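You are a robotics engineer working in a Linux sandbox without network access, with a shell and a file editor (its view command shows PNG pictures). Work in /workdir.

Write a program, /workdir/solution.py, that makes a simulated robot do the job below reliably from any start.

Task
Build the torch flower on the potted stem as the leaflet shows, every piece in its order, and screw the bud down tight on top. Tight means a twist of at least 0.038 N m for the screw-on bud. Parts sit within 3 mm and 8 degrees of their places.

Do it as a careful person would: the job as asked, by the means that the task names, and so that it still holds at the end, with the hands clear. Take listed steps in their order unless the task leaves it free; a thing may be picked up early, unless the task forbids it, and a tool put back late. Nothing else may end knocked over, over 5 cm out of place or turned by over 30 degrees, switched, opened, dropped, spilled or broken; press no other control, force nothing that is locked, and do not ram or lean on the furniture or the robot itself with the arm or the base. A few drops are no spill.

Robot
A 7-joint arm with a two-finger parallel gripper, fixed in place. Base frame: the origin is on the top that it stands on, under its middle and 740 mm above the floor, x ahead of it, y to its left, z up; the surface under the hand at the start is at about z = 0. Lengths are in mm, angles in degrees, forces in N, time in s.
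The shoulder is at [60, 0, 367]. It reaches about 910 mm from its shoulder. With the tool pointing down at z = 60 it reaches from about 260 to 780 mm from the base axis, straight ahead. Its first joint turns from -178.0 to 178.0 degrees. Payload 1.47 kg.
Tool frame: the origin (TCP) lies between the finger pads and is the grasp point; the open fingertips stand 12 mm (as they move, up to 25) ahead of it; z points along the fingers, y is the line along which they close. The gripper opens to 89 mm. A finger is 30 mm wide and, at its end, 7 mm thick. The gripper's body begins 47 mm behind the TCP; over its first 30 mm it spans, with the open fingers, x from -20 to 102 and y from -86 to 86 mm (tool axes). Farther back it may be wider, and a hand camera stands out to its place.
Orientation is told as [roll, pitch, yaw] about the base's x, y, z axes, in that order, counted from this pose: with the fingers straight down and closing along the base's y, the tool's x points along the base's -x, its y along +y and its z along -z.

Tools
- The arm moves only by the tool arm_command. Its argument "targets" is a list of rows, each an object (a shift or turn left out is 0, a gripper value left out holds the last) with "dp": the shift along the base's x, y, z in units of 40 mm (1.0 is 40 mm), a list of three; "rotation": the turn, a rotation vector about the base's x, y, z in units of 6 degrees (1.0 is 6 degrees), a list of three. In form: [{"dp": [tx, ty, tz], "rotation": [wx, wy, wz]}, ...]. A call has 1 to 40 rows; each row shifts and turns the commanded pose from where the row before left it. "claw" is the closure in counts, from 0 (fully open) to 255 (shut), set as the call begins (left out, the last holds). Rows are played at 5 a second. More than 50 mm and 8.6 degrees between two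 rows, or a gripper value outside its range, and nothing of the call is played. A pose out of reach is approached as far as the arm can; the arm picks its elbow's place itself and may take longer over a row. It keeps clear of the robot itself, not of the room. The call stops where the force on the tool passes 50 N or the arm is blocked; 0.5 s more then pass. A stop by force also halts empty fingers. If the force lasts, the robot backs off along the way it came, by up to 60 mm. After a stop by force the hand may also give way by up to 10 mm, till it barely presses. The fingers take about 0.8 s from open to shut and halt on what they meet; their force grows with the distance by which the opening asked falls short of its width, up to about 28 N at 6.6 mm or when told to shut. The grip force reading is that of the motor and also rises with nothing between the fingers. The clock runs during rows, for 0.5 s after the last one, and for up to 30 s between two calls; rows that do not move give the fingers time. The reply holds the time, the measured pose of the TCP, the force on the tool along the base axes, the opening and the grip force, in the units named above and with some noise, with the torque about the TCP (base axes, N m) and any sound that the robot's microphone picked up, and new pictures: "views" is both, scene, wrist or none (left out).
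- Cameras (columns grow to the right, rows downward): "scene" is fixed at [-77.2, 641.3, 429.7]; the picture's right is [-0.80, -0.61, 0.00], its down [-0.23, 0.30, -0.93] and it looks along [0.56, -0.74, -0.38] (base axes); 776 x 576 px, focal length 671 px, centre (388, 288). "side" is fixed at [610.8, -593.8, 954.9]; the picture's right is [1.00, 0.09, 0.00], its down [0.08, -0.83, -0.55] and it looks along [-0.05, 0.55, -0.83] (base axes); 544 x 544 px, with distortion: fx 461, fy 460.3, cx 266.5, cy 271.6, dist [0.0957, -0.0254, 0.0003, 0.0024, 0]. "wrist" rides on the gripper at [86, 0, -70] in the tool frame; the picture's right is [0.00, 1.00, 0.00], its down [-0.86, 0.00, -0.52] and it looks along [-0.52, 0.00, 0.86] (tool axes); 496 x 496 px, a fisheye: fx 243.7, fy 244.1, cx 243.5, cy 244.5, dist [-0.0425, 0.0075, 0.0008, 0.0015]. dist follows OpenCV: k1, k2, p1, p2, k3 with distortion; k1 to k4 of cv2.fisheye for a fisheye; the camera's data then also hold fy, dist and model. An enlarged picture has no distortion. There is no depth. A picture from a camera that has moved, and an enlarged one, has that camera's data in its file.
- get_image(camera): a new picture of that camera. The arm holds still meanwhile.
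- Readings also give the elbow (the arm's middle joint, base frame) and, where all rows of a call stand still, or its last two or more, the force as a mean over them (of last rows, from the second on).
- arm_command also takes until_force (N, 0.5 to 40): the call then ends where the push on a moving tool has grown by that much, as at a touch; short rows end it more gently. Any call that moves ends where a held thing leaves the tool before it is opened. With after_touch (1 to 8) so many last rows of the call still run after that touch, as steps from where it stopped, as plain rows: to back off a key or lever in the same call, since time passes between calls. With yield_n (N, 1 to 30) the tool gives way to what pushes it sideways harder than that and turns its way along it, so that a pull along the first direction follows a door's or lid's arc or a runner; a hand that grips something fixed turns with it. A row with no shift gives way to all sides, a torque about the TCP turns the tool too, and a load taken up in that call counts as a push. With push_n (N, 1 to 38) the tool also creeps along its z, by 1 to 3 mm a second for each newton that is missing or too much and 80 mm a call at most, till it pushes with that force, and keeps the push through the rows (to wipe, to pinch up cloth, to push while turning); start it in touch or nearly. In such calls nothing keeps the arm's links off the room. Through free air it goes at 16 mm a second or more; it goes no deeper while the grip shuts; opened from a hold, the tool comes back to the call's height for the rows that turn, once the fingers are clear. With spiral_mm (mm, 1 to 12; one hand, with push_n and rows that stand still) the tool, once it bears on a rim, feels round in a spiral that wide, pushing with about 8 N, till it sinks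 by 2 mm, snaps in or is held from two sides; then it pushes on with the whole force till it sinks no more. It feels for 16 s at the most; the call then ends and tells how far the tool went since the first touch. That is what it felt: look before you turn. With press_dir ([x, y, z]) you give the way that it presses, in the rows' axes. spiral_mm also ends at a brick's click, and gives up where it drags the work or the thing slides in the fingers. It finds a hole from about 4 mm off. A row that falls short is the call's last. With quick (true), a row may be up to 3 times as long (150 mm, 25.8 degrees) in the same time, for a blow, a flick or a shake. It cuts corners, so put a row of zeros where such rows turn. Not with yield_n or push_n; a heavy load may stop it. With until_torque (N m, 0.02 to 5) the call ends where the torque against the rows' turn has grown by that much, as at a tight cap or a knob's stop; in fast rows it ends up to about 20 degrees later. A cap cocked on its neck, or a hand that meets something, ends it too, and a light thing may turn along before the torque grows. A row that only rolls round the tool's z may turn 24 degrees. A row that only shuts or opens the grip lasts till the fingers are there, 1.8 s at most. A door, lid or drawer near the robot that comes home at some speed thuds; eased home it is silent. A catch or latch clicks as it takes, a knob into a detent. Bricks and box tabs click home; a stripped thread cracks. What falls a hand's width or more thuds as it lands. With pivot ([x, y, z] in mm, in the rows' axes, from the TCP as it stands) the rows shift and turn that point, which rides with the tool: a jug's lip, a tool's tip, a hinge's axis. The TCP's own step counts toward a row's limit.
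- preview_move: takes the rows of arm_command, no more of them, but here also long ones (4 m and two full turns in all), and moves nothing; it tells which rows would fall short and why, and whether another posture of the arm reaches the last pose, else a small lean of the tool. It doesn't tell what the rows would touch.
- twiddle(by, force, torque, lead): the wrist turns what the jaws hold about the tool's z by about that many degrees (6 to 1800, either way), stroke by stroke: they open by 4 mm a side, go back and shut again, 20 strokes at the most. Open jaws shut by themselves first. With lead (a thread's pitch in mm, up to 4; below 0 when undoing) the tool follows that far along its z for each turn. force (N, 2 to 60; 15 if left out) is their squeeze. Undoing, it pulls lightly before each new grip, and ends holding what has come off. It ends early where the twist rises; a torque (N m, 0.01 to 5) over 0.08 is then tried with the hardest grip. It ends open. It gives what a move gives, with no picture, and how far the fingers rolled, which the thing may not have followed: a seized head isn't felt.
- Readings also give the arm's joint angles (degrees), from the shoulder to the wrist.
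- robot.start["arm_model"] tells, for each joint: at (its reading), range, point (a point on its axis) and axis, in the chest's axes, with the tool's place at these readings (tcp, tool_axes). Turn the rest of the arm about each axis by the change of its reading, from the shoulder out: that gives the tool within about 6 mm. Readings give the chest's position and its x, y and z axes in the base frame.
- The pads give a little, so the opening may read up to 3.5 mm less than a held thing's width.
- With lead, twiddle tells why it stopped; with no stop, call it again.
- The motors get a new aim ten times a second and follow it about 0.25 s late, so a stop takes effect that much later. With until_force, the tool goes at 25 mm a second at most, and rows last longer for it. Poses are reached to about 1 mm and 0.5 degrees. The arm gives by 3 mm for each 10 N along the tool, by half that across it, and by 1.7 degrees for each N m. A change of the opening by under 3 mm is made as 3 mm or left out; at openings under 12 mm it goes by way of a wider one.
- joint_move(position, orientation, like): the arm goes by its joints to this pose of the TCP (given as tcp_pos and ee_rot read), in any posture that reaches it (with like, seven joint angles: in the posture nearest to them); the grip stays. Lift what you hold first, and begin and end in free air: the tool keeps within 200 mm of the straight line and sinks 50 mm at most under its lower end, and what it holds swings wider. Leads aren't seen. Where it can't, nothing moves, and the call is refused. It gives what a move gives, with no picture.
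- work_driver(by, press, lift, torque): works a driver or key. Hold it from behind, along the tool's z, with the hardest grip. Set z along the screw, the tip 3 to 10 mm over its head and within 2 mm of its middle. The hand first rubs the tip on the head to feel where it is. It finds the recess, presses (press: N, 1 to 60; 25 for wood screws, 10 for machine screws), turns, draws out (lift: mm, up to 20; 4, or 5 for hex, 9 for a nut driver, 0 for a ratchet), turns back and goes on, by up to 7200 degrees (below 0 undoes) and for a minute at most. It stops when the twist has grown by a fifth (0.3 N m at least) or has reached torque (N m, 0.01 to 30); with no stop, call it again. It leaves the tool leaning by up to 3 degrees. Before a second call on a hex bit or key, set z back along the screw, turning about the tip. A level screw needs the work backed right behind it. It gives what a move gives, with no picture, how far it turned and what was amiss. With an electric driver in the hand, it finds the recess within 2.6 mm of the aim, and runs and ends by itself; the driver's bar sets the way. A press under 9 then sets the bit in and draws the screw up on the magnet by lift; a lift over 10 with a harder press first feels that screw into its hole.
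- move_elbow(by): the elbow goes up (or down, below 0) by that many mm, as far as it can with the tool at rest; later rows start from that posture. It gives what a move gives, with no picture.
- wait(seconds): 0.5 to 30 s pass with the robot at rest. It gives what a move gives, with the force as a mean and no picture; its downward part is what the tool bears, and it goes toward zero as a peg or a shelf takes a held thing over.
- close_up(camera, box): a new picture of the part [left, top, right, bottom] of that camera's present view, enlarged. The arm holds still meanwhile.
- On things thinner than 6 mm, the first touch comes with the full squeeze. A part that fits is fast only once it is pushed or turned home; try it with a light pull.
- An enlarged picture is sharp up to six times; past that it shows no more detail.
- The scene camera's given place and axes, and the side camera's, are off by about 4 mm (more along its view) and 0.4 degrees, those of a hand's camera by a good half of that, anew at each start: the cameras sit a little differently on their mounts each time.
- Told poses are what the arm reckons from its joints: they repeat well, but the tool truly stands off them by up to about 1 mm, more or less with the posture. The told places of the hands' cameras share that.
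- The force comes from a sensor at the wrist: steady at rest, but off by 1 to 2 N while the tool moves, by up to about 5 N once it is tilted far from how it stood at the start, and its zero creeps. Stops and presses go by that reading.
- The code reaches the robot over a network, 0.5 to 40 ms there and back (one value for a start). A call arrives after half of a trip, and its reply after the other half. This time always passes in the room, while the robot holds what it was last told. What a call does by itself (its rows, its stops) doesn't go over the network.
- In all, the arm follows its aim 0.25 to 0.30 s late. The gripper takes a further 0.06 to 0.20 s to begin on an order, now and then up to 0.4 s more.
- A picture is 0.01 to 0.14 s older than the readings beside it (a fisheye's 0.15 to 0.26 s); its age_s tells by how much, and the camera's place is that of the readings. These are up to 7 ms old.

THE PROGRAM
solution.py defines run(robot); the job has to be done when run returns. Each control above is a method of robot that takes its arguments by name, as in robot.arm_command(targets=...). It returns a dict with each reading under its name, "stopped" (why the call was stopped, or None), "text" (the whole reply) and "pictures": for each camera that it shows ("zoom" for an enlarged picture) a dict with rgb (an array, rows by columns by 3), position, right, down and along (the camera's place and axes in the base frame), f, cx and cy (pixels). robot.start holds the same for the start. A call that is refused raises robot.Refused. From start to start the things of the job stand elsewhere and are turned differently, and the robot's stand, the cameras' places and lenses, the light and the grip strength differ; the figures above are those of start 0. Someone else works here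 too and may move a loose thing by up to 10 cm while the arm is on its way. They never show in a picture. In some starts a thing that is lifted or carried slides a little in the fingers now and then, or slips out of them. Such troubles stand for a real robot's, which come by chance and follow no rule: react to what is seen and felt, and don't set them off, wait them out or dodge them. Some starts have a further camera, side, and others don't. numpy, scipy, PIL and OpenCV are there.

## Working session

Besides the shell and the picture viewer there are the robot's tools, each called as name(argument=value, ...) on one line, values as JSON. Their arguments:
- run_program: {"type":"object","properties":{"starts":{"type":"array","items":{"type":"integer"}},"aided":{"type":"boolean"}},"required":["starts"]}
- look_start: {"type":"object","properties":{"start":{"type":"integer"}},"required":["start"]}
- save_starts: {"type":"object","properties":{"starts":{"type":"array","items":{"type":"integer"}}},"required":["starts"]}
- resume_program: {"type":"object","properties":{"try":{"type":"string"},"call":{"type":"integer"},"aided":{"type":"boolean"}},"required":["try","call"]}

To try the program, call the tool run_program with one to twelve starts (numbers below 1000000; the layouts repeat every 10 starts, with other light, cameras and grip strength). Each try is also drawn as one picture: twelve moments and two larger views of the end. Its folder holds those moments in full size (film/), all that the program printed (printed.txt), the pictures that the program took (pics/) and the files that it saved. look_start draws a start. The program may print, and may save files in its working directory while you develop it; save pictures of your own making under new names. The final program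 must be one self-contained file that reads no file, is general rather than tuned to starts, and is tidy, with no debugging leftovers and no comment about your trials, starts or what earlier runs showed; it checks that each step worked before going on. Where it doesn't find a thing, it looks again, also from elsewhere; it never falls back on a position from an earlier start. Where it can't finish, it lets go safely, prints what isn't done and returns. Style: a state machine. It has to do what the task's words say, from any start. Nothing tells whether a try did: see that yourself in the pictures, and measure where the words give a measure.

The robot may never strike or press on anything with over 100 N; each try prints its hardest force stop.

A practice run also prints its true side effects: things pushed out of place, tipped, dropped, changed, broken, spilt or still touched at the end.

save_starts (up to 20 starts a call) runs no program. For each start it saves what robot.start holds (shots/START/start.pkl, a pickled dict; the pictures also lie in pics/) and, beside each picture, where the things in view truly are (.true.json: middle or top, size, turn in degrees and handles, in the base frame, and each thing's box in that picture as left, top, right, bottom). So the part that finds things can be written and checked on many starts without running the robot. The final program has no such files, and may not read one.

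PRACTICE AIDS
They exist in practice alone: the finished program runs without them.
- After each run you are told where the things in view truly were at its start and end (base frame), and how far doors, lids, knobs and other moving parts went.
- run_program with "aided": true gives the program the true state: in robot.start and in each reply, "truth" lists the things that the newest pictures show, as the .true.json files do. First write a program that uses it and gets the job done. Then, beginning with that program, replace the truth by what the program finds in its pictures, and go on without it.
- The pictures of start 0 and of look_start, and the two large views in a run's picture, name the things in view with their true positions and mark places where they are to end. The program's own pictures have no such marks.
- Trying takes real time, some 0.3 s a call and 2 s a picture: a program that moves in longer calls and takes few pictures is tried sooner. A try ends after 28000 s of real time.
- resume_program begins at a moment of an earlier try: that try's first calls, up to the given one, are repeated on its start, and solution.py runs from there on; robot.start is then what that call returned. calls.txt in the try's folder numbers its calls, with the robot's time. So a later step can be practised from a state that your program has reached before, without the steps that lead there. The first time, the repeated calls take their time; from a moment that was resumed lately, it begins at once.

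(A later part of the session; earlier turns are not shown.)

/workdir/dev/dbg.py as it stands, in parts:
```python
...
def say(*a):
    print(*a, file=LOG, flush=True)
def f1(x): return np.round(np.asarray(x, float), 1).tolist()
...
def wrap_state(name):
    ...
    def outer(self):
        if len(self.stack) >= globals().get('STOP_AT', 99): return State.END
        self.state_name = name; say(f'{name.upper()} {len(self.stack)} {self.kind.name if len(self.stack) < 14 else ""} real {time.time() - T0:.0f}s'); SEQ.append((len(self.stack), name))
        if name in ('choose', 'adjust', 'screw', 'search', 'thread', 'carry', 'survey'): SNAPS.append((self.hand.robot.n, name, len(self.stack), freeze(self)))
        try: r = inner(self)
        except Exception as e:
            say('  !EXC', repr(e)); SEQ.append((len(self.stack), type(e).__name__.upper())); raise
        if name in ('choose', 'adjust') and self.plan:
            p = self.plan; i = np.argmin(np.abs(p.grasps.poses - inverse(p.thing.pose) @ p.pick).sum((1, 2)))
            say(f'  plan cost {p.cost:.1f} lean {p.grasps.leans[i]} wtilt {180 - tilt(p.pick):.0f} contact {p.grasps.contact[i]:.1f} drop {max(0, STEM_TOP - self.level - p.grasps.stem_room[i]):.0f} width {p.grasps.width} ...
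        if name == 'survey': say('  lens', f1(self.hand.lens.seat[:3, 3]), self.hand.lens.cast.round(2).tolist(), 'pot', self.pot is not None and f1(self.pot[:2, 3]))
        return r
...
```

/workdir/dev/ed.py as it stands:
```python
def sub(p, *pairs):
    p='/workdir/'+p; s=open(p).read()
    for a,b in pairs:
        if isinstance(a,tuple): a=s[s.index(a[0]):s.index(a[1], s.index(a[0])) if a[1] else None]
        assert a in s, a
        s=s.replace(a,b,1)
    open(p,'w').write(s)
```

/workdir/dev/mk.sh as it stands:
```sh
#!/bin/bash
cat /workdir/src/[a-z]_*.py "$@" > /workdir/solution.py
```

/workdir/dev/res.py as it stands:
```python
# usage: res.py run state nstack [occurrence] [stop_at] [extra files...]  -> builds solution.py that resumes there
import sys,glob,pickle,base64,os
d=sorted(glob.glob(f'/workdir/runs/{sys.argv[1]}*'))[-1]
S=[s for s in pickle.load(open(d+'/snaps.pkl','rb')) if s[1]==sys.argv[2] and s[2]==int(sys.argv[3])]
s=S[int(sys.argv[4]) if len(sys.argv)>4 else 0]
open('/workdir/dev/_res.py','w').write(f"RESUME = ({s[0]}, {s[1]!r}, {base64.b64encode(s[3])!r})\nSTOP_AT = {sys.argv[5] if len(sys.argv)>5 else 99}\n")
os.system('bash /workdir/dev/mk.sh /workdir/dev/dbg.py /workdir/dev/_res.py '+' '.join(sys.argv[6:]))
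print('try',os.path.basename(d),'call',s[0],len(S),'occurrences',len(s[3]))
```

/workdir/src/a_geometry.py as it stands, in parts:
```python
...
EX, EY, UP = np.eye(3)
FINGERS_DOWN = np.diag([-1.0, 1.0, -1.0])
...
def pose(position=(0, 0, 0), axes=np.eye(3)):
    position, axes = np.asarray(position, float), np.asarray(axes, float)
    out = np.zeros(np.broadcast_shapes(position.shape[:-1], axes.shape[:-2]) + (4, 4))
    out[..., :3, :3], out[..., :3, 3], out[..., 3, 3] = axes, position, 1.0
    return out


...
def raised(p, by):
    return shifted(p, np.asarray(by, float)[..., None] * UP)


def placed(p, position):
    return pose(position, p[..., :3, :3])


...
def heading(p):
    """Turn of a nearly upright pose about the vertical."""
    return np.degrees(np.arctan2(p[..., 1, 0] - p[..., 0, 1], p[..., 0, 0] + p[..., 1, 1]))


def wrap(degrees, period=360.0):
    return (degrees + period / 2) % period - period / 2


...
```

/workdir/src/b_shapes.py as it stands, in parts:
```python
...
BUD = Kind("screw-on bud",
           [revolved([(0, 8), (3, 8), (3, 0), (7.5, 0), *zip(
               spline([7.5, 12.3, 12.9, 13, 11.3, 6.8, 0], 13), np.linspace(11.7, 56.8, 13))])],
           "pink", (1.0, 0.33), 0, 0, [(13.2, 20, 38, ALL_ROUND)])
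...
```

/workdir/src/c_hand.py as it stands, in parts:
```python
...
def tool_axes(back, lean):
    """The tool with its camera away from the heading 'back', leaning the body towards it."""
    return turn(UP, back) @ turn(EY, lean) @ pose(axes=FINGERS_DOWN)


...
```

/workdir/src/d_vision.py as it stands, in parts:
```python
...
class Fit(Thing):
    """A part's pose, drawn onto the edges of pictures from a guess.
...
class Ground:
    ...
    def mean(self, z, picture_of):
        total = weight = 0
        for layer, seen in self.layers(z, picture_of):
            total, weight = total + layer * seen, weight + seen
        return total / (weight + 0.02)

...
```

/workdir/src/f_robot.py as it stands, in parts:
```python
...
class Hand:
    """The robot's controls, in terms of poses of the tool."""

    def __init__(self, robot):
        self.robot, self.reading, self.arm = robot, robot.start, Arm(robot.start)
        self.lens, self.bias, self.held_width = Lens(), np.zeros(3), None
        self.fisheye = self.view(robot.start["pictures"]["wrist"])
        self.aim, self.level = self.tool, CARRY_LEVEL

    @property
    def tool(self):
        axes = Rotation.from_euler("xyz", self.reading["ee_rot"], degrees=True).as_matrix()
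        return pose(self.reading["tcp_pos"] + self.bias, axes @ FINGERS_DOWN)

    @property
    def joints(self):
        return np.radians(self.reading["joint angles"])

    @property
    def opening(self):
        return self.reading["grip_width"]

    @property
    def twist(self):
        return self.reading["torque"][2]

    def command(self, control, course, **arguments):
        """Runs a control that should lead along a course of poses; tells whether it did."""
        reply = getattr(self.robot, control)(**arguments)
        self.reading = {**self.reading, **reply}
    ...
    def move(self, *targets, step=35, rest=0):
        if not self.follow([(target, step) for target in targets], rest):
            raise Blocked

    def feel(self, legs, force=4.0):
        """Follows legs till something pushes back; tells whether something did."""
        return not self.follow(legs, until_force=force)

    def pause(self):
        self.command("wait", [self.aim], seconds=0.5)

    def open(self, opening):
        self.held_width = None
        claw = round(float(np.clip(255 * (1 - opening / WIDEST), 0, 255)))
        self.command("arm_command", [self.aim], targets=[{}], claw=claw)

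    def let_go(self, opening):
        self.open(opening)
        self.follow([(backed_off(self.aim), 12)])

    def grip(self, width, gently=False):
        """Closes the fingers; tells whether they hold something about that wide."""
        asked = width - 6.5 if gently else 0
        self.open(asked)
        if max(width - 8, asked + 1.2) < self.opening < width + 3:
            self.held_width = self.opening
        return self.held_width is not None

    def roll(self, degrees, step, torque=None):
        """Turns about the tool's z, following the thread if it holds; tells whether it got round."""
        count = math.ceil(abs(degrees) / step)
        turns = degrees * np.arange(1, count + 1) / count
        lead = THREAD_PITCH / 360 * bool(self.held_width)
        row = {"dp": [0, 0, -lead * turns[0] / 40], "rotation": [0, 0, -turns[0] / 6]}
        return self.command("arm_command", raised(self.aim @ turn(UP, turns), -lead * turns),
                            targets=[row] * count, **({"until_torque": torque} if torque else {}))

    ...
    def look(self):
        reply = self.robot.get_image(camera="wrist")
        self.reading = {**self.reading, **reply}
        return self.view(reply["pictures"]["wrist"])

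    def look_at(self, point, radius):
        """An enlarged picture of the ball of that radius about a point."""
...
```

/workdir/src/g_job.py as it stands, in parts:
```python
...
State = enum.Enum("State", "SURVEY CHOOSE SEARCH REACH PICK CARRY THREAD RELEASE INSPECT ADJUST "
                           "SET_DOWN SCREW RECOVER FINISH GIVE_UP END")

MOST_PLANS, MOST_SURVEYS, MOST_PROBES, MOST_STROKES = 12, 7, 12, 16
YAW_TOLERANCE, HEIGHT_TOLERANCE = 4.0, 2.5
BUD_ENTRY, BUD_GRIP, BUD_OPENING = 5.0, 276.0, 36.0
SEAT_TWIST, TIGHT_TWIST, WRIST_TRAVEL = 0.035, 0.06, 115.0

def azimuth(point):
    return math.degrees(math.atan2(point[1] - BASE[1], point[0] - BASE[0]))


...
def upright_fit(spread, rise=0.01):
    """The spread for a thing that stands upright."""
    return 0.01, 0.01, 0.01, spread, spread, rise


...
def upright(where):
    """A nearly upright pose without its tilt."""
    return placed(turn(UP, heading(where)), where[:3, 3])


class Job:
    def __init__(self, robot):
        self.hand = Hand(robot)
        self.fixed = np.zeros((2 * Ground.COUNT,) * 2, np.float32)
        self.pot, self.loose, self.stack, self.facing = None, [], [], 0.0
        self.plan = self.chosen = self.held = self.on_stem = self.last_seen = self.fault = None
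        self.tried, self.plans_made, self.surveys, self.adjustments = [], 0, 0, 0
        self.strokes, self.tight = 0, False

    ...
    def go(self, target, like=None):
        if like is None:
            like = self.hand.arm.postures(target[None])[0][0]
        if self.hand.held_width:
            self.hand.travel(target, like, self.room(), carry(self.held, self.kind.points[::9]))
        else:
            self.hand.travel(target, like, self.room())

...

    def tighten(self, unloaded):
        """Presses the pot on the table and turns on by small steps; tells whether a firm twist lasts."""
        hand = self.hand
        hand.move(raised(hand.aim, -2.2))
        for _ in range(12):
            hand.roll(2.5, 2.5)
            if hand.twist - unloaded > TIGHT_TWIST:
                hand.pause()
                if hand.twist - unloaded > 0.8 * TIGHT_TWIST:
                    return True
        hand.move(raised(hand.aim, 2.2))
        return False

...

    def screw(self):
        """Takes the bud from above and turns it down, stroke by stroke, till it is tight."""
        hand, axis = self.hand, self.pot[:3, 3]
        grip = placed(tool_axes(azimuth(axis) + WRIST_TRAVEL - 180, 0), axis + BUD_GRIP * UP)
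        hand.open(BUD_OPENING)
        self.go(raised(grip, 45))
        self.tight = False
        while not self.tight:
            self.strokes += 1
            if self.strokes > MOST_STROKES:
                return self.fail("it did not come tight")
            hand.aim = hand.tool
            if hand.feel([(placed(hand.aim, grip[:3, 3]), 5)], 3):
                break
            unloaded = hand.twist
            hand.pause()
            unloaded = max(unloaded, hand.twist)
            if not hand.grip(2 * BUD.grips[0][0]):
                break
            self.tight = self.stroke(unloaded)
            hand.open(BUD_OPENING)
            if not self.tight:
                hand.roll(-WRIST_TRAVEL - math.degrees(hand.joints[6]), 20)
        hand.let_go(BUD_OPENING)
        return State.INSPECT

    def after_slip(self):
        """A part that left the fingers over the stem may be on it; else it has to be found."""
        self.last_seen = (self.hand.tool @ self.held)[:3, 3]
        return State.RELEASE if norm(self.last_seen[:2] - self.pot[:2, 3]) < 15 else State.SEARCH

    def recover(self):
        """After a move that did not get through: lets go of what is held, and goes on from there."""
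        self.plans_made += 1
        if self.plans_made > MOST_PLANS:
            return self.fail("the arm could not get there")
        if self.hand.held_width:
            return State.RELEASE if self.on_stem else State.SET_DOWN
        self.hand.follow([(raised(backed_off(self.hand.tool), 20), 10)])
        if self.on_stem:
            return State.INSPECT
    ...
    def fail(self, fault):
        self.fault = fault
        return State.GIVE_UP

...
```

```bash
cd /workdir && sed -n '680,687p' runs/022_start43/calls.txt; head -3 runs/022_start43/calls.txt
cat > dev/x_s2.py <<'EOF'
DEFAULTS = dict(strokes=0, tight=False)
def prepare(job):
    hand = job.hand; hand.level = 297; hand.robot.n = 683
    hand.reading = {**hand.reading, **hand.robot.r.start}; hand.aim = hand.tool
    def truth(tag):
        hand.look()
        T = {u['name']: u for u in TRUTH['now']}; b, c, p = (T[n] for n in ('screw-on bud', 'narrow petal cup', 'weighted stem pot'))
        say('  ', tag, 'bud', f1(b['centre']), b['yaw'], 'pot', f1(p['centre']), p['yaw'], p.get('tilt'), 'rel', (b['yaw'] - p['yaw']) % 360, 'cup', (c['yaw'] - p['yaw']) % 360, 'torque', hand.reading['torque'])
    truth('start')
    experiment(job, hand, truth)
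    return State.END
EOF
cat > dev/x_e.py <<'EOF'
def experiment(job, hand, truth):
    hand.grip(26.4); truth('gripped')
    hand.roll(70, 7); truth('70')
    hand.aim = hand.tool
    hand.move(raised(hand.aim, -1.5)); truth('pressed')
    for i in range(4):
        r = hand.roll(30, 1.5, 0.06); truth(f'slow {r}')
        if not r: break
    hand.pause(); hand.pause()
    hand.open(36); truth('open')
    for i in range(4):
        hand.aim = hand.tool
        hand.pause()
        hand.grip(26.4); hand.aim = hand.tool
        hand.move(raised(hand.aim, -1.0 * i)); truth('pressed')
        r = hand.roll(10, 1.0, 0.08); truth(f'slow {r}')
        hand.open(36); truth('open')
        hand.move(raised(hand.aim, 1.0 * i))
    r = hand.robot.twiddle(by=20, force=15, torque=0.06, lead=1); say(r['text']); truth('twiddle')
EOF
python dev/res.py 022_start43 screw 13 0 99 dev/x_s2.py dev/x_e.py
```

```text
680 978.9 s arm_command
681 981.9 s arm_command
682 982.7 s arm_command
683 983.7 s wait
684 984.9 s arm_command
685 989.2 s arm_command
686 990.0 s arm_command
687 990.7 s arm_command
1 1.6 s arm_command
2 4.0 s joint_move
3 6.4 s joint_move
try 022_start43 call 624 1 occurrences 40015
```

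resume_program(try="022_start43", call=683, aided=true)

```text
start 43: the program ran to its end; ended at 1048 s after 53 calls; force stops 0; side effects: none; picture: runs/023_start43/film.png
truly, at the start (base frame, mm): weighted stem pot middle [276.0, -383.0, 118.0], turned -162.0 degrees; moss disc middle [226.0, -90.0, 23.0], turned -78.0 degrees; ribbon bow middle [259.0, -240.0, 24.0], turned 154.0 degrees; leaf pair middle [452.0, 20.0, 25.0], turned 51.0 degrees; stem sleeve middle [484.0, -233.0, 8.0], turned 33.0 degrees; leaf pair middle [414.0, -122.0, 26.0], turned 50.0 degrees; stem sleeve middle [347.0, -248.0, 26.0], turned 31.0 degrees; calyx middle [311.0, -157.0, 24.0], turned -78.0 degrees; large whorl middle [418.0, -726.0, 26.0], turned -90.0 degrees; medium whorl middle [423.0, -585.0, 26.0], turned -90.0 degrees; small whorl middle [263.0, -758.0, 29.0], turned -81.0 degrees; wide petal cup middle [320.0, -576.0, 35.0], turned 56.0 degrees; medium petal cup middle [241.0, -582.0, 35.0], turned -87.0 degrees; narrow petal cup middle [129.0, -694.0, 17.0], turned -135.0 degrees; screw-on bud middle [309.0, 23.0, 12.0], turned 123.0 degrees; greenery board middle [336.0, -129.0, 13.0], turned -78.0 degrees
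truly, at the end (base frame, mm): weighted stem pot middle [280.0, -382.0, 118.0], turned 136.0 degrees; moss disc middle [280.0, -383.0, 46.0], turned 77.0 degrees; ribbon bow middle [278.0, -382.0, 57.0], turned 58.0 degrees; leaf pair middle [279.0, -383.0, 71.0], turned -122.0 degrees; stem sleeve middle [280.0, -383.0, 114.0], turned -134.0 degrees; leaf pair middle [280.0, -382.0, 101.0], turned -13.0 degrees; stem sleeve middle [279.0, -383.0, 85.0], turned 165.0 degrees; large whorl middle [282.0, -383.0, 142.0], turned -20.0 degrees; medium whorl middle [280.0, -385.0, 157.0], turned -93.0 degrees; small whorl middle [280.0, -382.0, 176.0], turned -7.0 degrees; wide petal cup middle [280.0, -382.0, 196.0], turned 141.0 degrees; medium petal cup middle [280.0, -382.0, 212.0], turned -137.0 degrees; narrow petal cup middle [280.0, -381.0, 227.0], turned 84.0 degrees; screw-on bud middle [280.0, -382.0, 254.0], turned 41.0 degrees; greenery board middle [336.0, -129.0, 13.0], turned -78.0 degrees; whorl board middle [335.0, -655.0, 13.0], turned -90.0 degrees
```

```bash
cd /workdir && python dev/lg.py 023 . ZZZ c | sed -e 's/until_torque/ut/' -e 's/the torque grew.*/TQ/' | cut -c1-170
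```

```text
   start bud [277.0,-381.0,254.0] -163.0 pot [277.0,-381.0,118.0] 161.0 0 rel 36.0 cup 308.0 torque [0.02,0.16,0.03]
   c685 988s arm_c {1,claw: 255} [275.4,-382.9,276.7] F [1.6,-0.4,-0.6] T 0.03 w 23.5
   gripped bud [277.0,-381.0,254.0] -163.0 pot [277.0,-381.0,119.0] 161.0 0 rel 36.0 cup 308.0 torque [0.01,0.14,0.03]
   c687 990s arm_c {10} [275.3,-382.1,276.4] F [1.7,1.0,-0.6] T 0.02 w 23.5
   70 bud [277.0,-382.0,254.0] 127.0 pot [277.0,-382.0,119.0] 161.0 0 rel 326.0 cup 308.0 torque [0.3,0.18,0.02]
   c689 991s arm_c {1} [275.6,-382.6,276.5] F [0.9,1.6,3.2] T 0.03 w 23.5
   pressed bud [278.0,-383.0,254.0] 127.0 pot [277.0,-382.0,119.0] 161.0 0 rel 326.0 cup 308.0 torque [0.37,0.2,0.03]
   c691 996s arm_c {20,ut: 0.06} [275.7,-383.2,276.5] F [1.7,1.0,2.2] T 0.03 w 23.5
   slow True bud [277.0,-384.0,254.0] 97.0 pot [277.0,-383.0,119.0] 161.0 1 rel 296.0 cup 308.0 torque [0.08,0.02,0.03]
   c693 1002s arm_c {20,ut: 0.06} [276.2,-383.3,276.5] F [1.2,0.3,-0.7] T 0.01 w 23.5 ! row 19: TQ
   slow False bud [277.0,-385.0,254.0] 71.0 pot [277.0,-383.0,119.0] 161.0 1 rel 270.0 cup 308.0 torque [0.12,0.18,0.01]
   c695 1003s wait {seconds: 0.5} [276.4,-383.0,276.5] F [1.1,0.5,-0.7] T 0.04 w 23.5
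   c696 1004s wait {seconds: 0.5} [276.4,-383.0,276.5] F [1.1,0.6,-0.9] T 0.03 w 23.5
   c697 1005s arm_c {1,claw: 152} [276.4,-383.2,276.6] F [1.3,-0.4,-0.8] T 0.03 w 35.3
   open bud [277.0,-382.0,254.0] 71.0 pot [277.0,-382.0,118.0] 161.0 0 rel 270.0 cup 307.0 torque [0.08,0.2,0.03]
   c699 1006s wait {seconds: 0.5} [276.4,-383.2,276.6] F [1.2,-0.5,-0.8] T 0.03 w 35.3
   c700 1007s arm_c {1,claw: 255} [276.5,-383.1,276.7] F [2.1,0.0,-0.8] T 0.01 w 23.5
   c701 1008s arm_c {1} [276.5,-383.1,276.7] F [2.0,-0.3,-0.9] T 0.04 w 23.5
   pressed bud [276.0,-382.0,254.0] 71.0 pot [277.0,-382.0,119.0] 161.0 0 rel 270.0 cup 307.0 torque [0.12,0.21,0.04]
   c703 1010s arm_c {10,ut: 0.08} [276.2,-383.3,276.8] F [0.8,0.7,0.1] T 0.05 w 23.5
   slow True bud [276.0,-382.0,254.0] 61.0 pot [276.0,-381.0,119.0] 151.0 0 rel 270.0 cup 307.0 torque [0.16,0.15,0.05]
   c705 1011s arm_c {1,claw: 152} [276.2,-383.4,276.8] F [0.7,-0.6,-0.7] T 0.03 w 36.5
   open bud [276.0,-381.0,254.0] 61.0 pot [276.0,-381.0,118.0] 151.0 0 rel 270.0 cup 307.0 torque [0.11,0.12,0.03]
   c707 1012s arm_c {1} [276.2,-383.3,276.7] F [0.8,-0.6,-0.5] T 0.03 w 36.5
   c708 1013s wait {seconds: 0.5} [276.2,-383.3,276.7] F [0.7,-0.7,-0.7] T 0.03 w 36.5
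   c709 1014s arm_c {1,claw: 255} [276.1,-383.3,276.8] F [0.7,-0.5,-0.5] T 0.02 w 23.5
   c710 1015s arm_c {1} [276.1,-383.4,276.7] F [0.2,0.1,1.7] T 0.02 w 23.5
   pressed bud [276.0,-381.0,254.0] 61.0 pot [276.0,-381.0,118.0] 151.0 0 rel 270.0 cup 307.0 torque [0.14,0.16,0.02]
   c712 1020s arm_c {10,ut: 0.08} [276.1,-383.0,276.7] F [0.8,0.1,-0.1] T 0.03 w 23.5 ! row 10: TQ
   slow False bud [276.0,-381.0,254.0] 52.0 pot [276.0,-381.0,118.0] 150.0 0 rel 262.0 cup 308.0 torque [0.06,0.17,0.03]
   c714 1021s arm_c {1,claw: 152} [276.1,-383.0,276.7] F [1.3,-0.1,-0.7] T 0.03 w 36.5
   open bud [276.0,-381.0,254.0] 52.0 pot [276.0,-381.0,118.0] 150.0 0 rel 262.0 cup 308.0 torque [0.03,0.22,0.03]
   c716 1022s arm_c {1} [276.1,-383.2,277.9] F [1.4,-0.6,-0.6] T 0.02 w 36.5
   c717 1023s wait {seconds: 0.5} [276.1,-383.2,277.8] F [1.2,-0.6,-0.7] T 0.02 w 36.5
   c718 1024s arm_c {1,claw: 255} [276.0,-383.2,277.8] F [1.1,-0.7,-0.4] T 0.03 w 23.5
   c719 1025s arm_c {1} [276.2,-383.4,277.8] F [0.4,0.5,3.6] T 0.08 w 23.5
   pressed bud [276.0,-381.0,254.0] 52.0 pot [276.0,-381.0,118.0] 150.0 0 rel 262.0 cup 307.0 torque [0.18,0.28,0.08]
   c721 1027s arm_c {10,ut: 0.08} [276.8,-384.0,277.7] F [1.9,-0.7,-0.8] T -0.01 w 23.5 ! row 6: TQ
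   slow False bud [277.0,-381.0,254.0] 48.0 pot [277.0,-381.0,118.0] 145.0 0 rel 263.0 cup 308.0 torque [0.05,0.2,-0.01]
   c723 1028s arm_c {1,claw: 152} [276.9,-384.0,277.7] F [1.2,-0.4,-0.7] T 0.03 w 36.5
   open bud [278.0,-381.0,254.0] 49.0 pot [278.0,-381.0,118.0] 145.0 0 rel 264.0 cup 308.0 torque [0.09,0.18,0.03]
   c725 1029s arm_c {1} [277.3,-383.9,279.9] F [1.4,-0.4,-0.6] T 0.03 w 36.5
   c726 1030s wait {seconds: 0.5} [277.3,-383.9,279.8] F [1.2,-0.4,-0.6] T 0.02 w 36.5
   c727 1031s arm_c {1,claw: 255} [277.2,-383.9,279.8] F [1.1,-0.3,-0.4] T -0.04 w 23.5
   c728 1032s arm_c {1} [277.5,-384.3,279.8] F [0.3,1.0,5.3] T 0.04 w 23.5
   pressed bud [278.0,-382.0,254.0] 49.0 pot [278.0,-382.0,118.0] 146.0 0 rel 263.0 cup 307.0 torque [0.2,0.3,0.04]
   c730 1034s arm_c {10,ut: 0.08} [278.2,-385.1,279.7] F [0.9,-0.1,0.1] T 0.0 w 23.5 ! row 7: TQ
   slow False bud [279.0,-383.0,254.0] 43.0 pot [279.0,-383.0,118.0] 140.0 0 rel 263.0 cup 308.0 torque [0.08,0.23,0.0]
   c732 1035s arm_c {1,claw: 152} [278.2,-385.1,279.6] F [1.4,-0.6,-0.6] T 0.03 w 36.5
   open bud [279.0,-383.0,254.0] 43.0 pot [279.0,-383.0,118.0] 140.0 0 rel 263.0 cup 308.0 torque [0.11,0.21,0.03]
   c734 1036s arm_c {1} [278.3,-385.0,282.7] F [1.3,-0.6,-1.0] T 0.03 w 36.5
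   c735 1048s twidd {by: 20,force: 15,torque: 0.06,lead: 1} [278.7,-384.8,282.4] F [1.4,-0.3,-0.6] T 0.03 w 35.3 ! the twist at the wrist rose to the torque asked for fin
time: 1047.6
tcp_pos: [278.7,-384.8,282.4]
ee_rot: [-0.5,0.0,78.0]
force: [1.4,-0.3,-0.6]
mean force: [1.44,-0.35,-0.61]
torque: [0.07,0.21,0.03]
grip_width: 35.3
grasp_force: 0.1
joint angles: [-31.8,-2.8,-28.4,127.4,-1.1,54.7,42.4]
elbow: [74.1,-38.0,662.2]
chest position: [-0.0,-0.1,367.0]
chest axes: [[1.0,0.0,0.0],[0.0,1.0,0.0],[0.0,0.0,1.0]]
fingers rolled: 1.0
strokes: 2
stopped: the twist at the wrist rose to the torque asked for
   twiddle bud [280.0,-382.0,254.0] 41.0 pot [280.0,-382.0,118.0] 136.0 0 rel 265.0 cup 308.0 torque [0.11,0.2,0.03]
STACK [(ribbon bow,0.0),(leaf pair,-0.2),(leaf pair,2.2),(calyx,-1.2),(large whorl,0.1),(medium whorl,0.1),(small whorl,-0.4),(wide petal cup,-0.3),(medium petal cup,-1.2
```

```bash
cd /workdir && cat > dev/x_e.py <<'EOF'
def experiment(job, hand, truth):
    def centre():
        guess = raised(job.pot, 226)
        views = [hand.look_at(guess[:3, 3] + 28 * UP, 42)]
        fit = Fit(BUD, guess, views, 4, upright_fit(3, 0.3))
        job.pot = pose((*fit.pose[:2, 3], 0)); say('centre', fit.pose[:3, 3], fit.match)
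        hand.aim = hand.tool
        hand.move(placed(hand.aim, job.pot[:3, 3] + 276 * UP), rest=1)
    centre()
    hand.grip(26.4); truth('gripped')
    hand.roll(90, 7); truth('90')
    hand.open(36)
    def tq():
        return np.mean([hand.robot.r.wait(seconds=0.5)['torque'][2] for _ in range(2)])
    for k in range(4):
        centre()
        zero = np.mean([tq(), tq()])
        hand.grip(26.4); hand.aim = hand.tool
        hand.move(raised(hand.aim, -1.2)); truth('pressed')
        out = []
        for i in range(6):
            hand.roll(2, 1); out.append(hand.twist - zero)
            if k >= 2: truth('step')
        say('net', np.round(np.array(out) * 1000))
        hand.open(36); truth('open')
    for k in range(2):
        centre()
        zero = np.mean([tq(), tq()])
        hand.grip(26.4); hand.aim = hand.tool
        hand.move(raised(hand.aim, -1.2)); truth('pressed')
        out = []
        for i in range(6):
            hand.roll(-2, 1); out.append(hand.twist - zero)
        say('net', np.round(np.array(out) * 1000))
        hand.open(36); truth('open')
EOF
python dev/res.py 022_start43 screw 13 0 99 dev/x_s2.py dev/x_e.py
```

```text
try 022_start43 call 624 1 occurrences 40015
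```

resume_program(try="022_start43", call=683, aided=true)

```text
start 43: the program ran to its end; ended at 1078 s after 122 calls; force stops 0; side effects: none; picture: runs/024_start43/film.png
truly, at the start (base frame, mm): weighted stem pot middle [276.0, -383.0, 118.0], turned -162.0 degrees; moss disc middle [226.0, -90.0, 23.0], turned -78.0 degrees; ribbon bow middle [259.0, -240.0, 24.0], turned 154.0 degrees; leaf pair middle [452.0, 20.0, 25.0], turned 51.0 degrees; stem sleeve middle [484.0, -233.0, 8.0], turned 33.0 degrees; leaf pair middle [414.0, -122.0, 26.0], turned 50.0 degrees; stem sleeve middle [347.0, -248.0, 26.0], turned 31.0 degrees; calyx middle [311.0, -157.0, 24.0], turned -78.0 degrees; large whorl middle [418.0, -726.0, 26.0], turned -90.0 degrees; medium whorl middle [423.0, -585.0, 26.0], turned -90.0 degrees; small whorl middle [263.0, -758.0, 29.0], turned -81.0 degrees; wide petal cup middle [320.0, -576.0, 35.0], turned 56.0 degrees; medium petal cup middle [241.0, -582.0, 35.0], turned -87.0 degrees; narrow petal cup middle [129.0, -694.0, 17.0], turned -135.0 degrees; screw-on bud middle [309.0, 23.0, 12.0], turned 123.0 degrees; greenery board middle [336.0, -129.0, 13.0], turned -78.0 degrees
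truly, at the end (base frame, mm): weighted stem pot middle [277.0, -382.0, 118.0], turned 158.0 degrees; moss disc middle [278.0, -382.0, 46.0], turned 99.0 degrees; ribbon bow middle [275.0, -382.0, 57.0], turned 79.0 degrees; leaf pair middle [277.0, -382.0, 71.0], turned -100.0 degrees; stem sleeve middle [277.0, -382.0, 114.0], turned -112.0 degrees; leaf pair middle [277.0, -381.0, 101.0], turned 8.0 degrees; stem sleeve middle [277.0, -382.0, 85.0], turned -173.0 degrees; calyx middle [276.0, -383.0, 128.0], turned -135.0 degrees; large whorl middle [280.0, -381.0, 142.0], turned 2.0 degrees; medium whorl middle [278.0, -384.0, 157.0], turned -71.0 degrees; small whorl middle [277.0, -382.0, 176.0], turned 14.0 degrees; wide petal cup middle [277.0, -381.0, 196.0], turned 162.0 degrees; medium petal cup middle [277.0, -381.0, 212.0], turned -115.0 degrees; narrow petal cup middle [277.0, -380.0, 227.0], turned 105.0 degrees; screw-on bud middle [277.0, -382.0, 254.0], turned 79.0 degrees; greenery board middle [336.0, -129.0, 13.0], turned -78.0 degrees
```

```bash
cd /workdir && python dev/lg.py 024 . ZZZ | sed -e 's/until_torque/ut/' -e 's/the torque grew.*/TQ/' | cut -c1-150
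```

```text
   start bud [277.0,-381.0,254.0] -163.0 pot [277.0,-381.0,118.0] 161.0 0 rel 36.0 cup 308.0 torque [0.02,0.16,0.03]
  fit#0 screw-on bud 0.98 moved [1.9,1.4,0.1] 0.0deg err[0.5,-1.2,0.5] tilt 0.0/0
centre [ 277.5 -382.2  226.1] 0.9790742084797887
   gripped bud [277.0,-381.0,254.0] -163.0 pot [277.0,-381.0,118.0] 161.0 0 rel 36.0 cup 308.0 torque [0.05,0.12,0.03]
   90 bud [277.0,-381.0,254.0] 107.0 pot [277.0,-381.0,118.0] 161.0 0 rel 306.0 cup 308.0 torque [0.0,0.21,0.02]
  fit#1 screw-on bud 0.92 moved [0.4,-0.2,-0.0] 0.0deg err[0.9,-1.4,0.4] tilt 0.0/0
centre [ 277.9 -382.4  226. ] 0.9206279833701878
   pressed bud [277.0,-381.0,254.0] 107.0 pot [277.0,-381.0,118.0] 161.0 0 rel 306.0 cup 308.0 torque [0.13,0.32,0.03]
net [ 2.  2. -8. 12. 12. -8.]
   open bud [277.0,-381.0,254.0] 95.0 pot [277.0,-381.0,118.0] 161.0 0 rel 294.0 cup 308.0 torque [0.04,0.18,0.03]
  fit#2 screw-on bud 0.97 moved [-0.3,-0.3,0.1] 0.0deg err[0.7,-1.7,0.5] tilt 0.0/0
centre [ 277.7 -382.7  226.1] 0.9722330289256292
   pressed bud [277.0,-382.0,254.0] 95.0 pot [277.0,-381.0,118.0] 161.0 0 rel 294.0 cup 308.0 torque [0.1,0.18,0.03]
net [  0. -10.  20.  10.  10.  20.]
   open bud [277.0,-381.0,254.0] 83.0 pot [277.0,-381.0,118.0] 161.0 0 rel 282.0 cup 308.0 torque [0.04,0.17,0.03]
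  fit#3 screw-on bud 0.96 moved [-0.1,0.1,0.1] 0.0deg err[0.6,-1.6,0.5] tilt 0.0/0
centre [ 277.6 -382.6  226.1] 0.9608162020643553
   pressed bud [277.0,-381.0,254.0] 83.0 pot [277.0,-381.0,118.0] 161.0 0 rel 282.0 cup 308.0 torque [0.05,0.17,0.05]
   step bud [277.0,-381.0,254.0] 81.0 pot [277.0,-381.0,118.0] 161.0 0 rel 280.0 cup 307.0 torque [0.06,0.2,0.05]
   step bud [277.0,-381.0,254.0] 79.0 pot [277.0,-381.0,118.0] 161.0 0 rel 278.0 cup 307.0 torque [0.12,0.23,0.07]
   step bud [277.0,-381.0,254.0] 77.0 pot [277.0,-381.0,118.0] 161.0 0 rel 276.0 cup 307.0 torque [0.11,0.18,0.06]
   step bud [277.0,-381.0,254.0] 75.0 pot [277.0,-381.0,118.0] 161.0 0 rel 274.0 cup 307.0 torque [0.02,0.26,0.08]
   step bud [278.0,-381.0,254.0] 73.0 pot [277.0,-381.0,118.0] 161.0 0 rel 272.0 cup 307.0 torque [0.03,0.22,0.08]
   step bud [278.0,-381.0,254.0] 71.0 pot [278.0,-381.0,118.0] 160.0 0 rel 271.0 cup 308.0 torque [0.03,0.22,0.09]
net [20. 40. 30. 50. 50. 60.]
   open bud [278.0,-381.0,254.0] 71.0 pot [278.0,-381.0,118.0] 160.0 0 rel 271.0 cup 308.0 torque [0.03,0.19,0.03]
  fit#4 screw-on bud 0.96 moved [0.3,-0.2,0.1] 0.0deg err[-0.1,-1.8,0.5] tilt 0.0/0
centre [ 277.9 -382.8  226.1] 0.9587628865979382
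   pressed bud [277.0,-382.0,254.0] 70.0 pot [277.0,-381.0,118.0] 160.0 0 rel 270.0 cup 308.0 torque [0.07,0.23,0.08]
   step bud [278.0,-381.0,254.0] 69.0 pot [278.0,-381.0,118.0] 160.0 0 rel 269.0 cup 308.0 torque [0.15,0.2,0.08]
   step bud [278.0,-381.0,254.0] 67.0 pot [278.0,-381.0,118.0] 160.0 0 rel 267.0 cup 308.0 torque [0.13,0.19,0.02]
   step bud [278.0,-382.0,254.0] 65.0 pot [278.0,-381.0,118.0] 160.0 0 rel 265.0 cup 308.0 torque [0.1,0.22,0.07]
   step bud [278.0,-382.0,254.0] 63.0 pot [278.0,-382.0,118.0] 160.0 0 rel 263.0 cup 308.0 torque [0.01,-0.02,0.06]
   step bud [278.0,-381.0,254.0] 61.0 pot [278.0,-381.0,118.0] 159.0 0 rel 262.0 cup 308.0 torque [0.13,-0.05,0.12]
   step bud [278.0,-381.0,254.0] 60.0 pot [278.0,-381.0,118.0] 157.0 0 rel 263.0 cup 308.0 torque [0.02,-0.11,0.14]
net [ 48. -12.  38.  27.  88. 108.]
   open bud [278.0,-381.0,254.0] 59.0 pot [278.0,-381.0,118.0] 157.0 0 rel 262.0 cup 308.0 torque [0.05,0.21,0.02]
  fit#5 screw-on bud 0.96 moved [0.0,-0.0,0.0] 0.0deg err[-0.1,-1.8,0.4] tilt 0.0/0
centre [ 277.9 -382.8  226. ] 0.9587628865979382
   pressed bud [278.0,-381.0,254.0] 59.0 pot [278.0,-381.0,118.0] 157.0 0 rel 262.0 cup 308.0 torque [0.05,0.24,0.07]
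net [-30. -50. -40. -50. -70. -60.]
   open bud [277.0,-381.0,254.0] 70.0 pot [277.0,-381.0,118.0] 157.0 0 rel 273.0 cup 308.0 torque [0.03,0.14,0.02]
  fit#6 screw-on bud 0.95 moved [0.1,0.0,0.1] 0.0deg err[1.0,-1.8,0.5] tilt 0.0/0
centre [ 278.  -382.8  226.1] 0.9532536104218
   pressed bud [277.0,-382.0,254.0] 70.0 pot [277.0,-382.0,118.0] 157.0 0 rel 273.0 cup 308.0 torque [0.09,0.24,0.01]
net [-20. -10. -40.  30.  40.  30.]
   open bud [277.0,-382.0,254.0] 79.0 pot [277.0,-382.0,118.0] 158.0 0 rel 281.0 cup 307.0 torque [0.06,0.21,0.01]
STACK [(ribbon bow,0.0),(leaf pair,-0.2),(leaf pair,2.2),(calyx,-1.2),(large whorl,0.1),(medium whorl,0.1),(small whorl,-0.4),(wide petal cup,-0.3),(m
```

```bash
cd /workdir && python dev/lg.py 024 . ZZZ c | grep -B3 pressed | cut -c1-100 | grep -v '^--' | head -30; python dev/lg.py 016_start43 'CHOOSE 13' ZZZ c | head -40 | cut -c1-150
```

```text
   c693 994s arm_c {2} [277.5,-381.8,276.4] F [1.6,-0.5,-0.8] T 0.03 w 35.5
   c694 999s arm_c {1,claw: 255} [277.4,-381.8,276.3] F [1.6,-0.5,-0.5] T 0.04 w 23.5
   c695 1000s arm_c {1} [277.5,-381.9,276.3] F [1.3,0.2,1.9] T 0.03 w 23.5
   pressed bud [277.0,-381.0,254.0] 107.0 pot [277.0,-381.0,118.0] 161.0 0 rel 306.0 cup 308.0 torqu
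   c706 1008s arm_c {2} [277.5,-381.9,276.4] F [1.5,0.0,-0.8] T 0.03 w 36.5
   c707 1013s arm_c {1,claw: 255} [276.8,-381.8,276.4] F [1.3,0.1,-0.9] T 0.04 w 23.5
   c708 1014s arm_c {1} [276.9,-381.9,276.4] F [1.2,0.6,1.4] T 0.03 w 23.5
   pressed bud [277.0,-382.0,254.0] 95.0 pot [277.0,-381.0,118.0] 161.0 0 rel 294.0 cup 308.0 torque
   c719 1022s arm_c {2} [277.2,-381.6,276.2] F [0.7,-0.2,-0.8] T 0.03 w 36.5
   c720 1027s arm_c {1,claw: 255} [277.2,-381.6,276.1] F [0.9,-0.1,-0.8] T 0.03 w 23.5
   c721 1028s arm_c {1} [277.2,-381.6,276.1] F [0.4,0.8,1.7] T 0.05 w 23.5
   pressed bud [277.0,-381.0,254.0] 83.0 pot [277.0,-381.0,118.0] 161.0 0 rel 282.0 cup 308.0 torque
   c738 1036s arm_c {2} [277.0,-382.8,275.3] F [1.5,-0.2,-0.8] T 0.03 w 36.5
   c739 1042s arm_c {1,claw: 255} [277.3,-382.7,275.3] F [2.0,0.0,-0.6] T 0.05 w 23.5
   c740 1042s arm_c {1} [277.5,-382.8,275.2] F [1.6,0.7,1.7] T 0.08 w 23.5
   pressed bud [277.0,-382.0,254.0] 70.0 pot [277.0,-381.0,118.0] 160.0 0 rel 270.0 cup 308.0 torque
   c757 1050s arm_c {2} [277.6,-382.3,277.4] F [1.3,0.0,-0.3] T 0.03 w 36.5
   c758 1056s arm_c {1,claw: 255} [277.6,-382.2,277.2] F [1.4,0.2,-0.1] T 0.02 w 23.5
   c759 1056s arm_c {1} [277.7,-382.3,277.2] F [0.9,0.6,2.3] T 0.07 w 23.5
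   pressed bud [278.0,-381.0,254.0] 59.0 pot [278.0,-381.0,118.0] 157.0 0 rel 262.0 cup 308.0 torque
   c770 1065s arm_c {2} [277.9,-382.2,275.5] F [0.9,-0.2,-0.7] T 0.02 w 36.5
   c771 1070s arm_c {1,claw: 255} [277.1,-382.0,276.9] F [1.6,0.5,1.6] T -0.04 w 23.5
   c772 1071s arm_c {1} [277.2,-382.0,276.9] F [1.2,1.2,4.2] T 0.01 w 23.5
   pressed bud [277.0,-382.0,254.0] 70.0 pot [277.0,-382.0,118.0] 157.0 0 rel 273.0 cup 308.0 torque

CHOOSE 13 screw-on bud
  plan cost 6.0 lean 80 wtilt 9 contact 9.4 drop 0 width 26.4 pick [321.4,32.2,33.2] |REACH
   c599 802s arm_c {1,claw: 145} [311.2,-334.1,289.6] F [0.8,-0.2,-0.7] T 0.0 w 38.4
   c600 805s joint {[346.6,42.9,289.9]} [346.3,43.3,290.0] F [0.9,-0.6,-0.4] T 0.01 w 38.4
   c601 807s arm_c {9} [324.4,39.4,78.0] F [0.8,-0.2,-0.4] T 0.01 w 38.4
  fit#187 screw-on bud 1.00 moved [0.6,0.7,0.1] 0.6deg err[2.0,-0.2,-0.3] tilt 88.1/88 |PICK
   c603 808s arm_c {1} [324.6,40.3,78.1] F [0.9,-0.4,-0.7] T 0.0 w 38.4
   c604 812s arm_c {15,uf4.0} [321.4,32.9,33.3] F [0.9,-0.5,-0.9] T 0.0 w 38.4
   c605 813s arm_c {1,claw: 255} [321.5,32.9,33.3] F [0.9,-0.6,-0.8] T 0.0 w 23.5
   c606 814s arm_c {4,uf12} [321.2,32.7,47.4] F [0.8,-0.4,-1.2] T 0.01 w 23.5 |CARRY
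   c607 816s arm_c {8} [347.4,35.8,296.2] F [1.1,-0.5,-1.0] T 0.01 w 23.5
   c608 821s joint {[291.2,-416.4,310.4]} [291.3,-417.0,310.5] F [1.3,0.2,-1.5] T 0.16 w 23.5
   c609 822s arm_c {3} [291.5,-416.7,310.4] F [1.1,0.1,-1.4] T 0.15 w 23.5
  fit#188 screw-on bud 0.96 moved [-0.2,-0.3,-0.1] 1.0deg err[-0.2,-0.5,1.4] tilt 1.2/1
   c612 824s arm_c {5} [178.6,-421.3,312.6] F [1.0,-0.1,-1.0] T 0.14 w 23.5
  fit#189 stem 1.00 moved [-0.1,0.4,0.1] 0.0deg err[0.7,-0.5] |THREAD
   c614 825s arm_c {5} [266.1,-400.8,285.6] F [1.3,0.4,-0.9] T 0.14 w 23.5
   c615 828s arm_c {8,uf3.5} [265.6,-401.0,275.7] F [0.4,-0.3,-0.7] T 0.16 w 23.5 ! row 8: force |RELEASE
   c616 829s arm_c {1,claw: 145} [265.6,-401.0,275.6] F [1.2,0.0,-1.1] T 0.17 w 38.4
   c617 830s arm_c {4} [244.5,-439.4,283.8] F [1.0,0.1,-1.2] T 0.13 w 38.4 |INSPECT
   c618 831s arm_c {1} [244.4,-439.3,311.9] F [1.5,-0.2,-1.0] T 0.21 w 38.4
   c619 832s arm_c {1,claw: 0} [244.3,-439.6,310.7] F [1.7,0.1,-1.1] T 0.21 w 88.8
   c620 836s joint {[215.3,-388.4,325.1]} [215.3,-388.3,325.7] F [1.1,-0.3,-0.9] T -0.01 w 88.8
   c621 837s arm_c {3} [215.3,-388.4,325.7] F [1.1,-0.4,-0.8] T 0.0 w 88.8
   c623 838s arm_c {5} [310.9,-334.3,324.8] F [1.1,-0.4,-0.8] T 0.0 w 88.8
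  fit#190 screw-on bud 0.97 moved [0.1,-0.5,-0.4] 5.5deg err[0.7,-1.0,0.0] tilt 0.2/0 |SCREW |FINISH
   c625 839s arm_c {1} [310.6,-334.4,324.9] F [1.2,-0.5,-0.9] T 0.0 w 88.8
   c626 840s arm_c {1,claw: 0} [310.6,-334.4,324.8] F [1.0,-0.4,-0.9] T 0.0 w 88.8
STACK [(ribbon bow,0.0),(leaf pair,-0.2),(leaf pair,2.2),(calyx,-1.2),(large whorl,0.1),(medium whorl,0.1),(small whorl,-0.4),(wide petal cup,-0.3),(m
```

```bash
cd /workdir && cat > /tmp/e.py <<'EOF'
exec(open('dev/ed.py').read())
sub('src/g_job.py',
 ('"SET_DOWN SCREW RECOVER FINISH GIVE_UP END")', '"SET_DOWN SCREW REGRIP STROKE TIGHTEN RECOVER FINISH GIVE_UP END")'),
 ('= 12, 7, 12, 16', '= 12, 7, 12, 36'),
 ('SEAT_TWIST, TIGHT_TWIST, WRIST_TRAVEL = 0.035, 0.06, 115.0', 'FREE_RUN, WRIST_TRAVEL = 6 * 360 - 35.0, 115.0  # the turn before the bud begins to bear; the stroke\nBEARING_TWIST, TIGHT_TWIST, MOST_TWIST = 0.025, 0.065, 0.09'),
 ('self.strokes, self.tight = 0, False', 'self.strokes, self.turned, self.unloaded, self.tight = 0, 0.0, 0.0, False'),
 (('    def tighten(self, unloaded):', '    def after_slip'), '''    def screw(self):
        """Brings the open hand down over the bud, with the wrist wound back."""
        hand, axis = self.hand, self.pot[:3, 3]
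        grip = placed(tool_axes(azimuth(axis) + WRIST_TRAVEL - 180, 0), axis + BUD_GRIP * UP)
        self.tight, self.strokes = False, self.strokes + 1
        if self.strokes > MOST_STROKES:
            return self.fail("it did not come tight")
        hand.open(BUD_OPENING)
        self.go(raised(grip, 45))
        return State.INSPECT if hand.feel([(grip, 5)], 3) else State.REGRIP

    def regrip(self):
        """Takes the bud anew, centred on it by sight so that the pot stays flat on the table."""
        hand = self.hand
        self.strokes += 1
        hand.open(BUD_OPENING)
        views = [hand.look_at(self.on_stem.middle, 42)]
        if hand.wrist > WRIST_TRAVEL - 35:
            hand.roll(-WRIST_TRAVEL - hand.wrist, 20)
            views.append(hand.look_at(self.on_stem.middle, 42))
        bud = Fit(BUD, upright(self.on_stem.pose), views, 4, upright_fit(3, 0.5))
        if bud.match < 0.5 or self.strokes > MOST_STROKES:
            return State.INSPECT
        self.on_stem, self.pot, hand.aim = bud, placed(self.pot, (*bud.pose[:2, 3], 0)), hand.tool
        hand.move(placed(tool_axes(hand.back, 0), self.pot[:3, 3] + BUD_GRIP * UP), rest=1)
        self.unloaded = hand.steady_twist()
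        if not hand.grip(2 * BUD.grips[0][0]):
            hand.open(BUD_OPENING)
            return State.INSPECT
        return State.STROKE if self.turned < FREE_RUN - 10 else State.TIGHTEN

    def stroke(self):
        """Runs the bud down the thread, as far as the wrist goes or till it begins to bear."""
        hand, start = self.hand, self.hand.back
        free = hand.roll(min(WRIST_TRAVEL - hand.wrist, FREE_RUN - self.turned), 7, 0.04)
        self.turned += (start - hand.back + 10) % 360 - 10
        return State.REGRIP if free else State.TIGHTEN

    def tighten(self):
        """Presses the pot on the table and turns on by small steps, measuring the twist at each."""
        hand, start, twists = self.hand, self.hand.back, [0.0, 0.0]
        hand.move(raised(hand.aim, -1.4))
        for _ in range(7):
            hand.roll(2 if max(twists) > BEARING_TWIST else 4, 1)
            twists.append(hand.twist - self.unloaded)
            if np.mean(twists[-3:]) > TIGHT_TWIST or twists[-1] > MOST_TWIST:
                self.tight = True
                hand.let_go(BUD_OPENING)
                return State.INSPECT
        self.turned += wrap(start - hand.back)
        return State.REGRIP

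'''))
sub('src/f_robot.py',
 ('''    @property
    def twist(self):
        return self.reading["torque"][2]
''', '''    @property
    def twist(self):
        return self.reading["torque"][2]

    @property
    def wrist(self):
        return self.reading["joint angles"][6]

    @property
    def back(self):
        """The heading of the hand's back, while its fingers point down."""
        return heading(self.tool @ pose(axes=FINGERS_DOWN))
'''),
 ('''    def open(self, opening):''', '''    def steady_twist(self):
        twists = [self.twist]
        for _ in range(3):
            self.pause()
            twists.append(self.twist)
        return np.mean(twists)

    def open(self, opening):'''))
EOF
python /tmp/e.py && cat > dev/x_def.py <<'EOF'
DEFAULTS = dict(strokes=0, tight=False, turned=0.0, unloaded=0.0)
def prepare(job): job.hand.level = 297
EOF
python - <<'EOF'
s=open('/workdir/dev/dbg.py').read()
s=s.replace("""        if name == 'survey': say(""","""        if name in ('stroke', 'tighten', 'regrip'):
            T = {u['name']: u for u in TRUTH.get('now', [])}; b, p = T.get('screw-on bud'), T.get('weighted stem pot')
            say(f'  turned {self.turned:.0f} zero {self.unloaded:.3f} z {self.on_stem.pose[2, 3]:.1f}', *(['pot', f1(p['centre'][:2]), p['yaw'], 'rel', (b['yaw'] - p['yaw']) % 360] if b and p and name == 'regrip' else []))
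        if name == 'survey': say(""")
open('/workdir/dev/dbg.py','w').write(s)
EOF
python dev/res.py 016_start43 screw 13 0 99 dev/x_def.py
```

```text
try 016_start43 call 624 1 occurrences 39950
```

resume_program(try="016_start43", call=624, aided=true)

```text
start 43: the program ran to its end; ended at 1054 s after 141 calls; force stops 0; side effects: none; picture: runs/025_start43/film.png
truly, at the start (base frame, mm): weighted stem pot middle [276.0, -383.0, 118.0], turned -162.0 degrees; moss disc middle [226.0, -90.0, 23.0], turned -78.0 degrees; ribbon bow middle [259.0, -240.0, 24.0], turned 154.0 degrees; leaf pair middle [452.0, 20.0, 25.0], turned 51.0 degrees; stem sleeve middle [484.0, -233.0, 8.0], turned 33.0 degrees; leaf pair middle [414.0, -122.0, 26.0], turned 50.0 degrees; stem sleeve middle [347.0, -248.0, 26.0], turned 31.0 degrees; calyx middle [311.0, -157.0, 24.0], turned -78.0 degrees; large whorl middle [418.0, -726.0, 26.0], turned -90.0 degrees; medium whorl middle [423.0, -585.0, 26.0], turned -90.0 degrees; small whorl middle [263.0, -758.0, 29.0], turned -81.0 degrees; wide petal cup middle [320.0, -576.0, 35.0], turned 56.0 degrees; medium petal cup middle [241.0, -582.0, 35.0], turned -87.0 degrees; narrow petal cup middle [129.0, -694.0, 17.0], turned -135.0 degrees; screw-on bud middle [309.0, 23.0, 12.0], turned 123.0 degrees; greenery board middle [336.0, -129.0, 13.0], turned -78.0 degrees
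truly, at the end (base frame, mm): weighted stem pot middle [275.0, -381.0, 118.0], turned -169.0 degrees; moss disc middle [276.0, -381.0, 46.0], turned 131.0 degrees; ribbon bow middle [273.0, -382.0, 57.0], turned 112.0 degrees; leaf pair middle [275.0, -381.0, 71.0], turned -67.0 degrees; stem sleeve middle [275.0, -381.0, 114.0], turned -80.0 degrees; leaf pair middle [275.0, -381.0, 101.0], turned 41.0 degrees; stem sleeve middle [275.0, -381.0, 85.0], turned -141.0 degrees; large whorl middle [277.0, -379.0, 142.0], turned 35.0 degrees; medium whorl middle [277.0, -382.0, 157.0], turned -38.0 degrees; small whorl middle [275.0, -381.0, 176.0], turned 48.0 degrees; wide petal cup middle [275.0, -381.0, 196.0], turned -164.0 degrees; medium petal cup middle [275.0, -381.0, 212.0], turned -82.0 degrees; narrow petal cup middle [274.0, -380.0, 227.0], turned 139.0 degrees; screw-on bud middle [275.0, -381.0, 254.0], turned 93.0 degrees; greenery board middle [336.0, -129.0, 13.0], turned -78.0 degrees
13:screw regrip stroke regrip stroke regrip stroke regrip stroke regrip stroke regrip stroke regrip stroke regrip stroke regrip stroke regrip stroke regrip tighten regrip tighten inspect finish
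```

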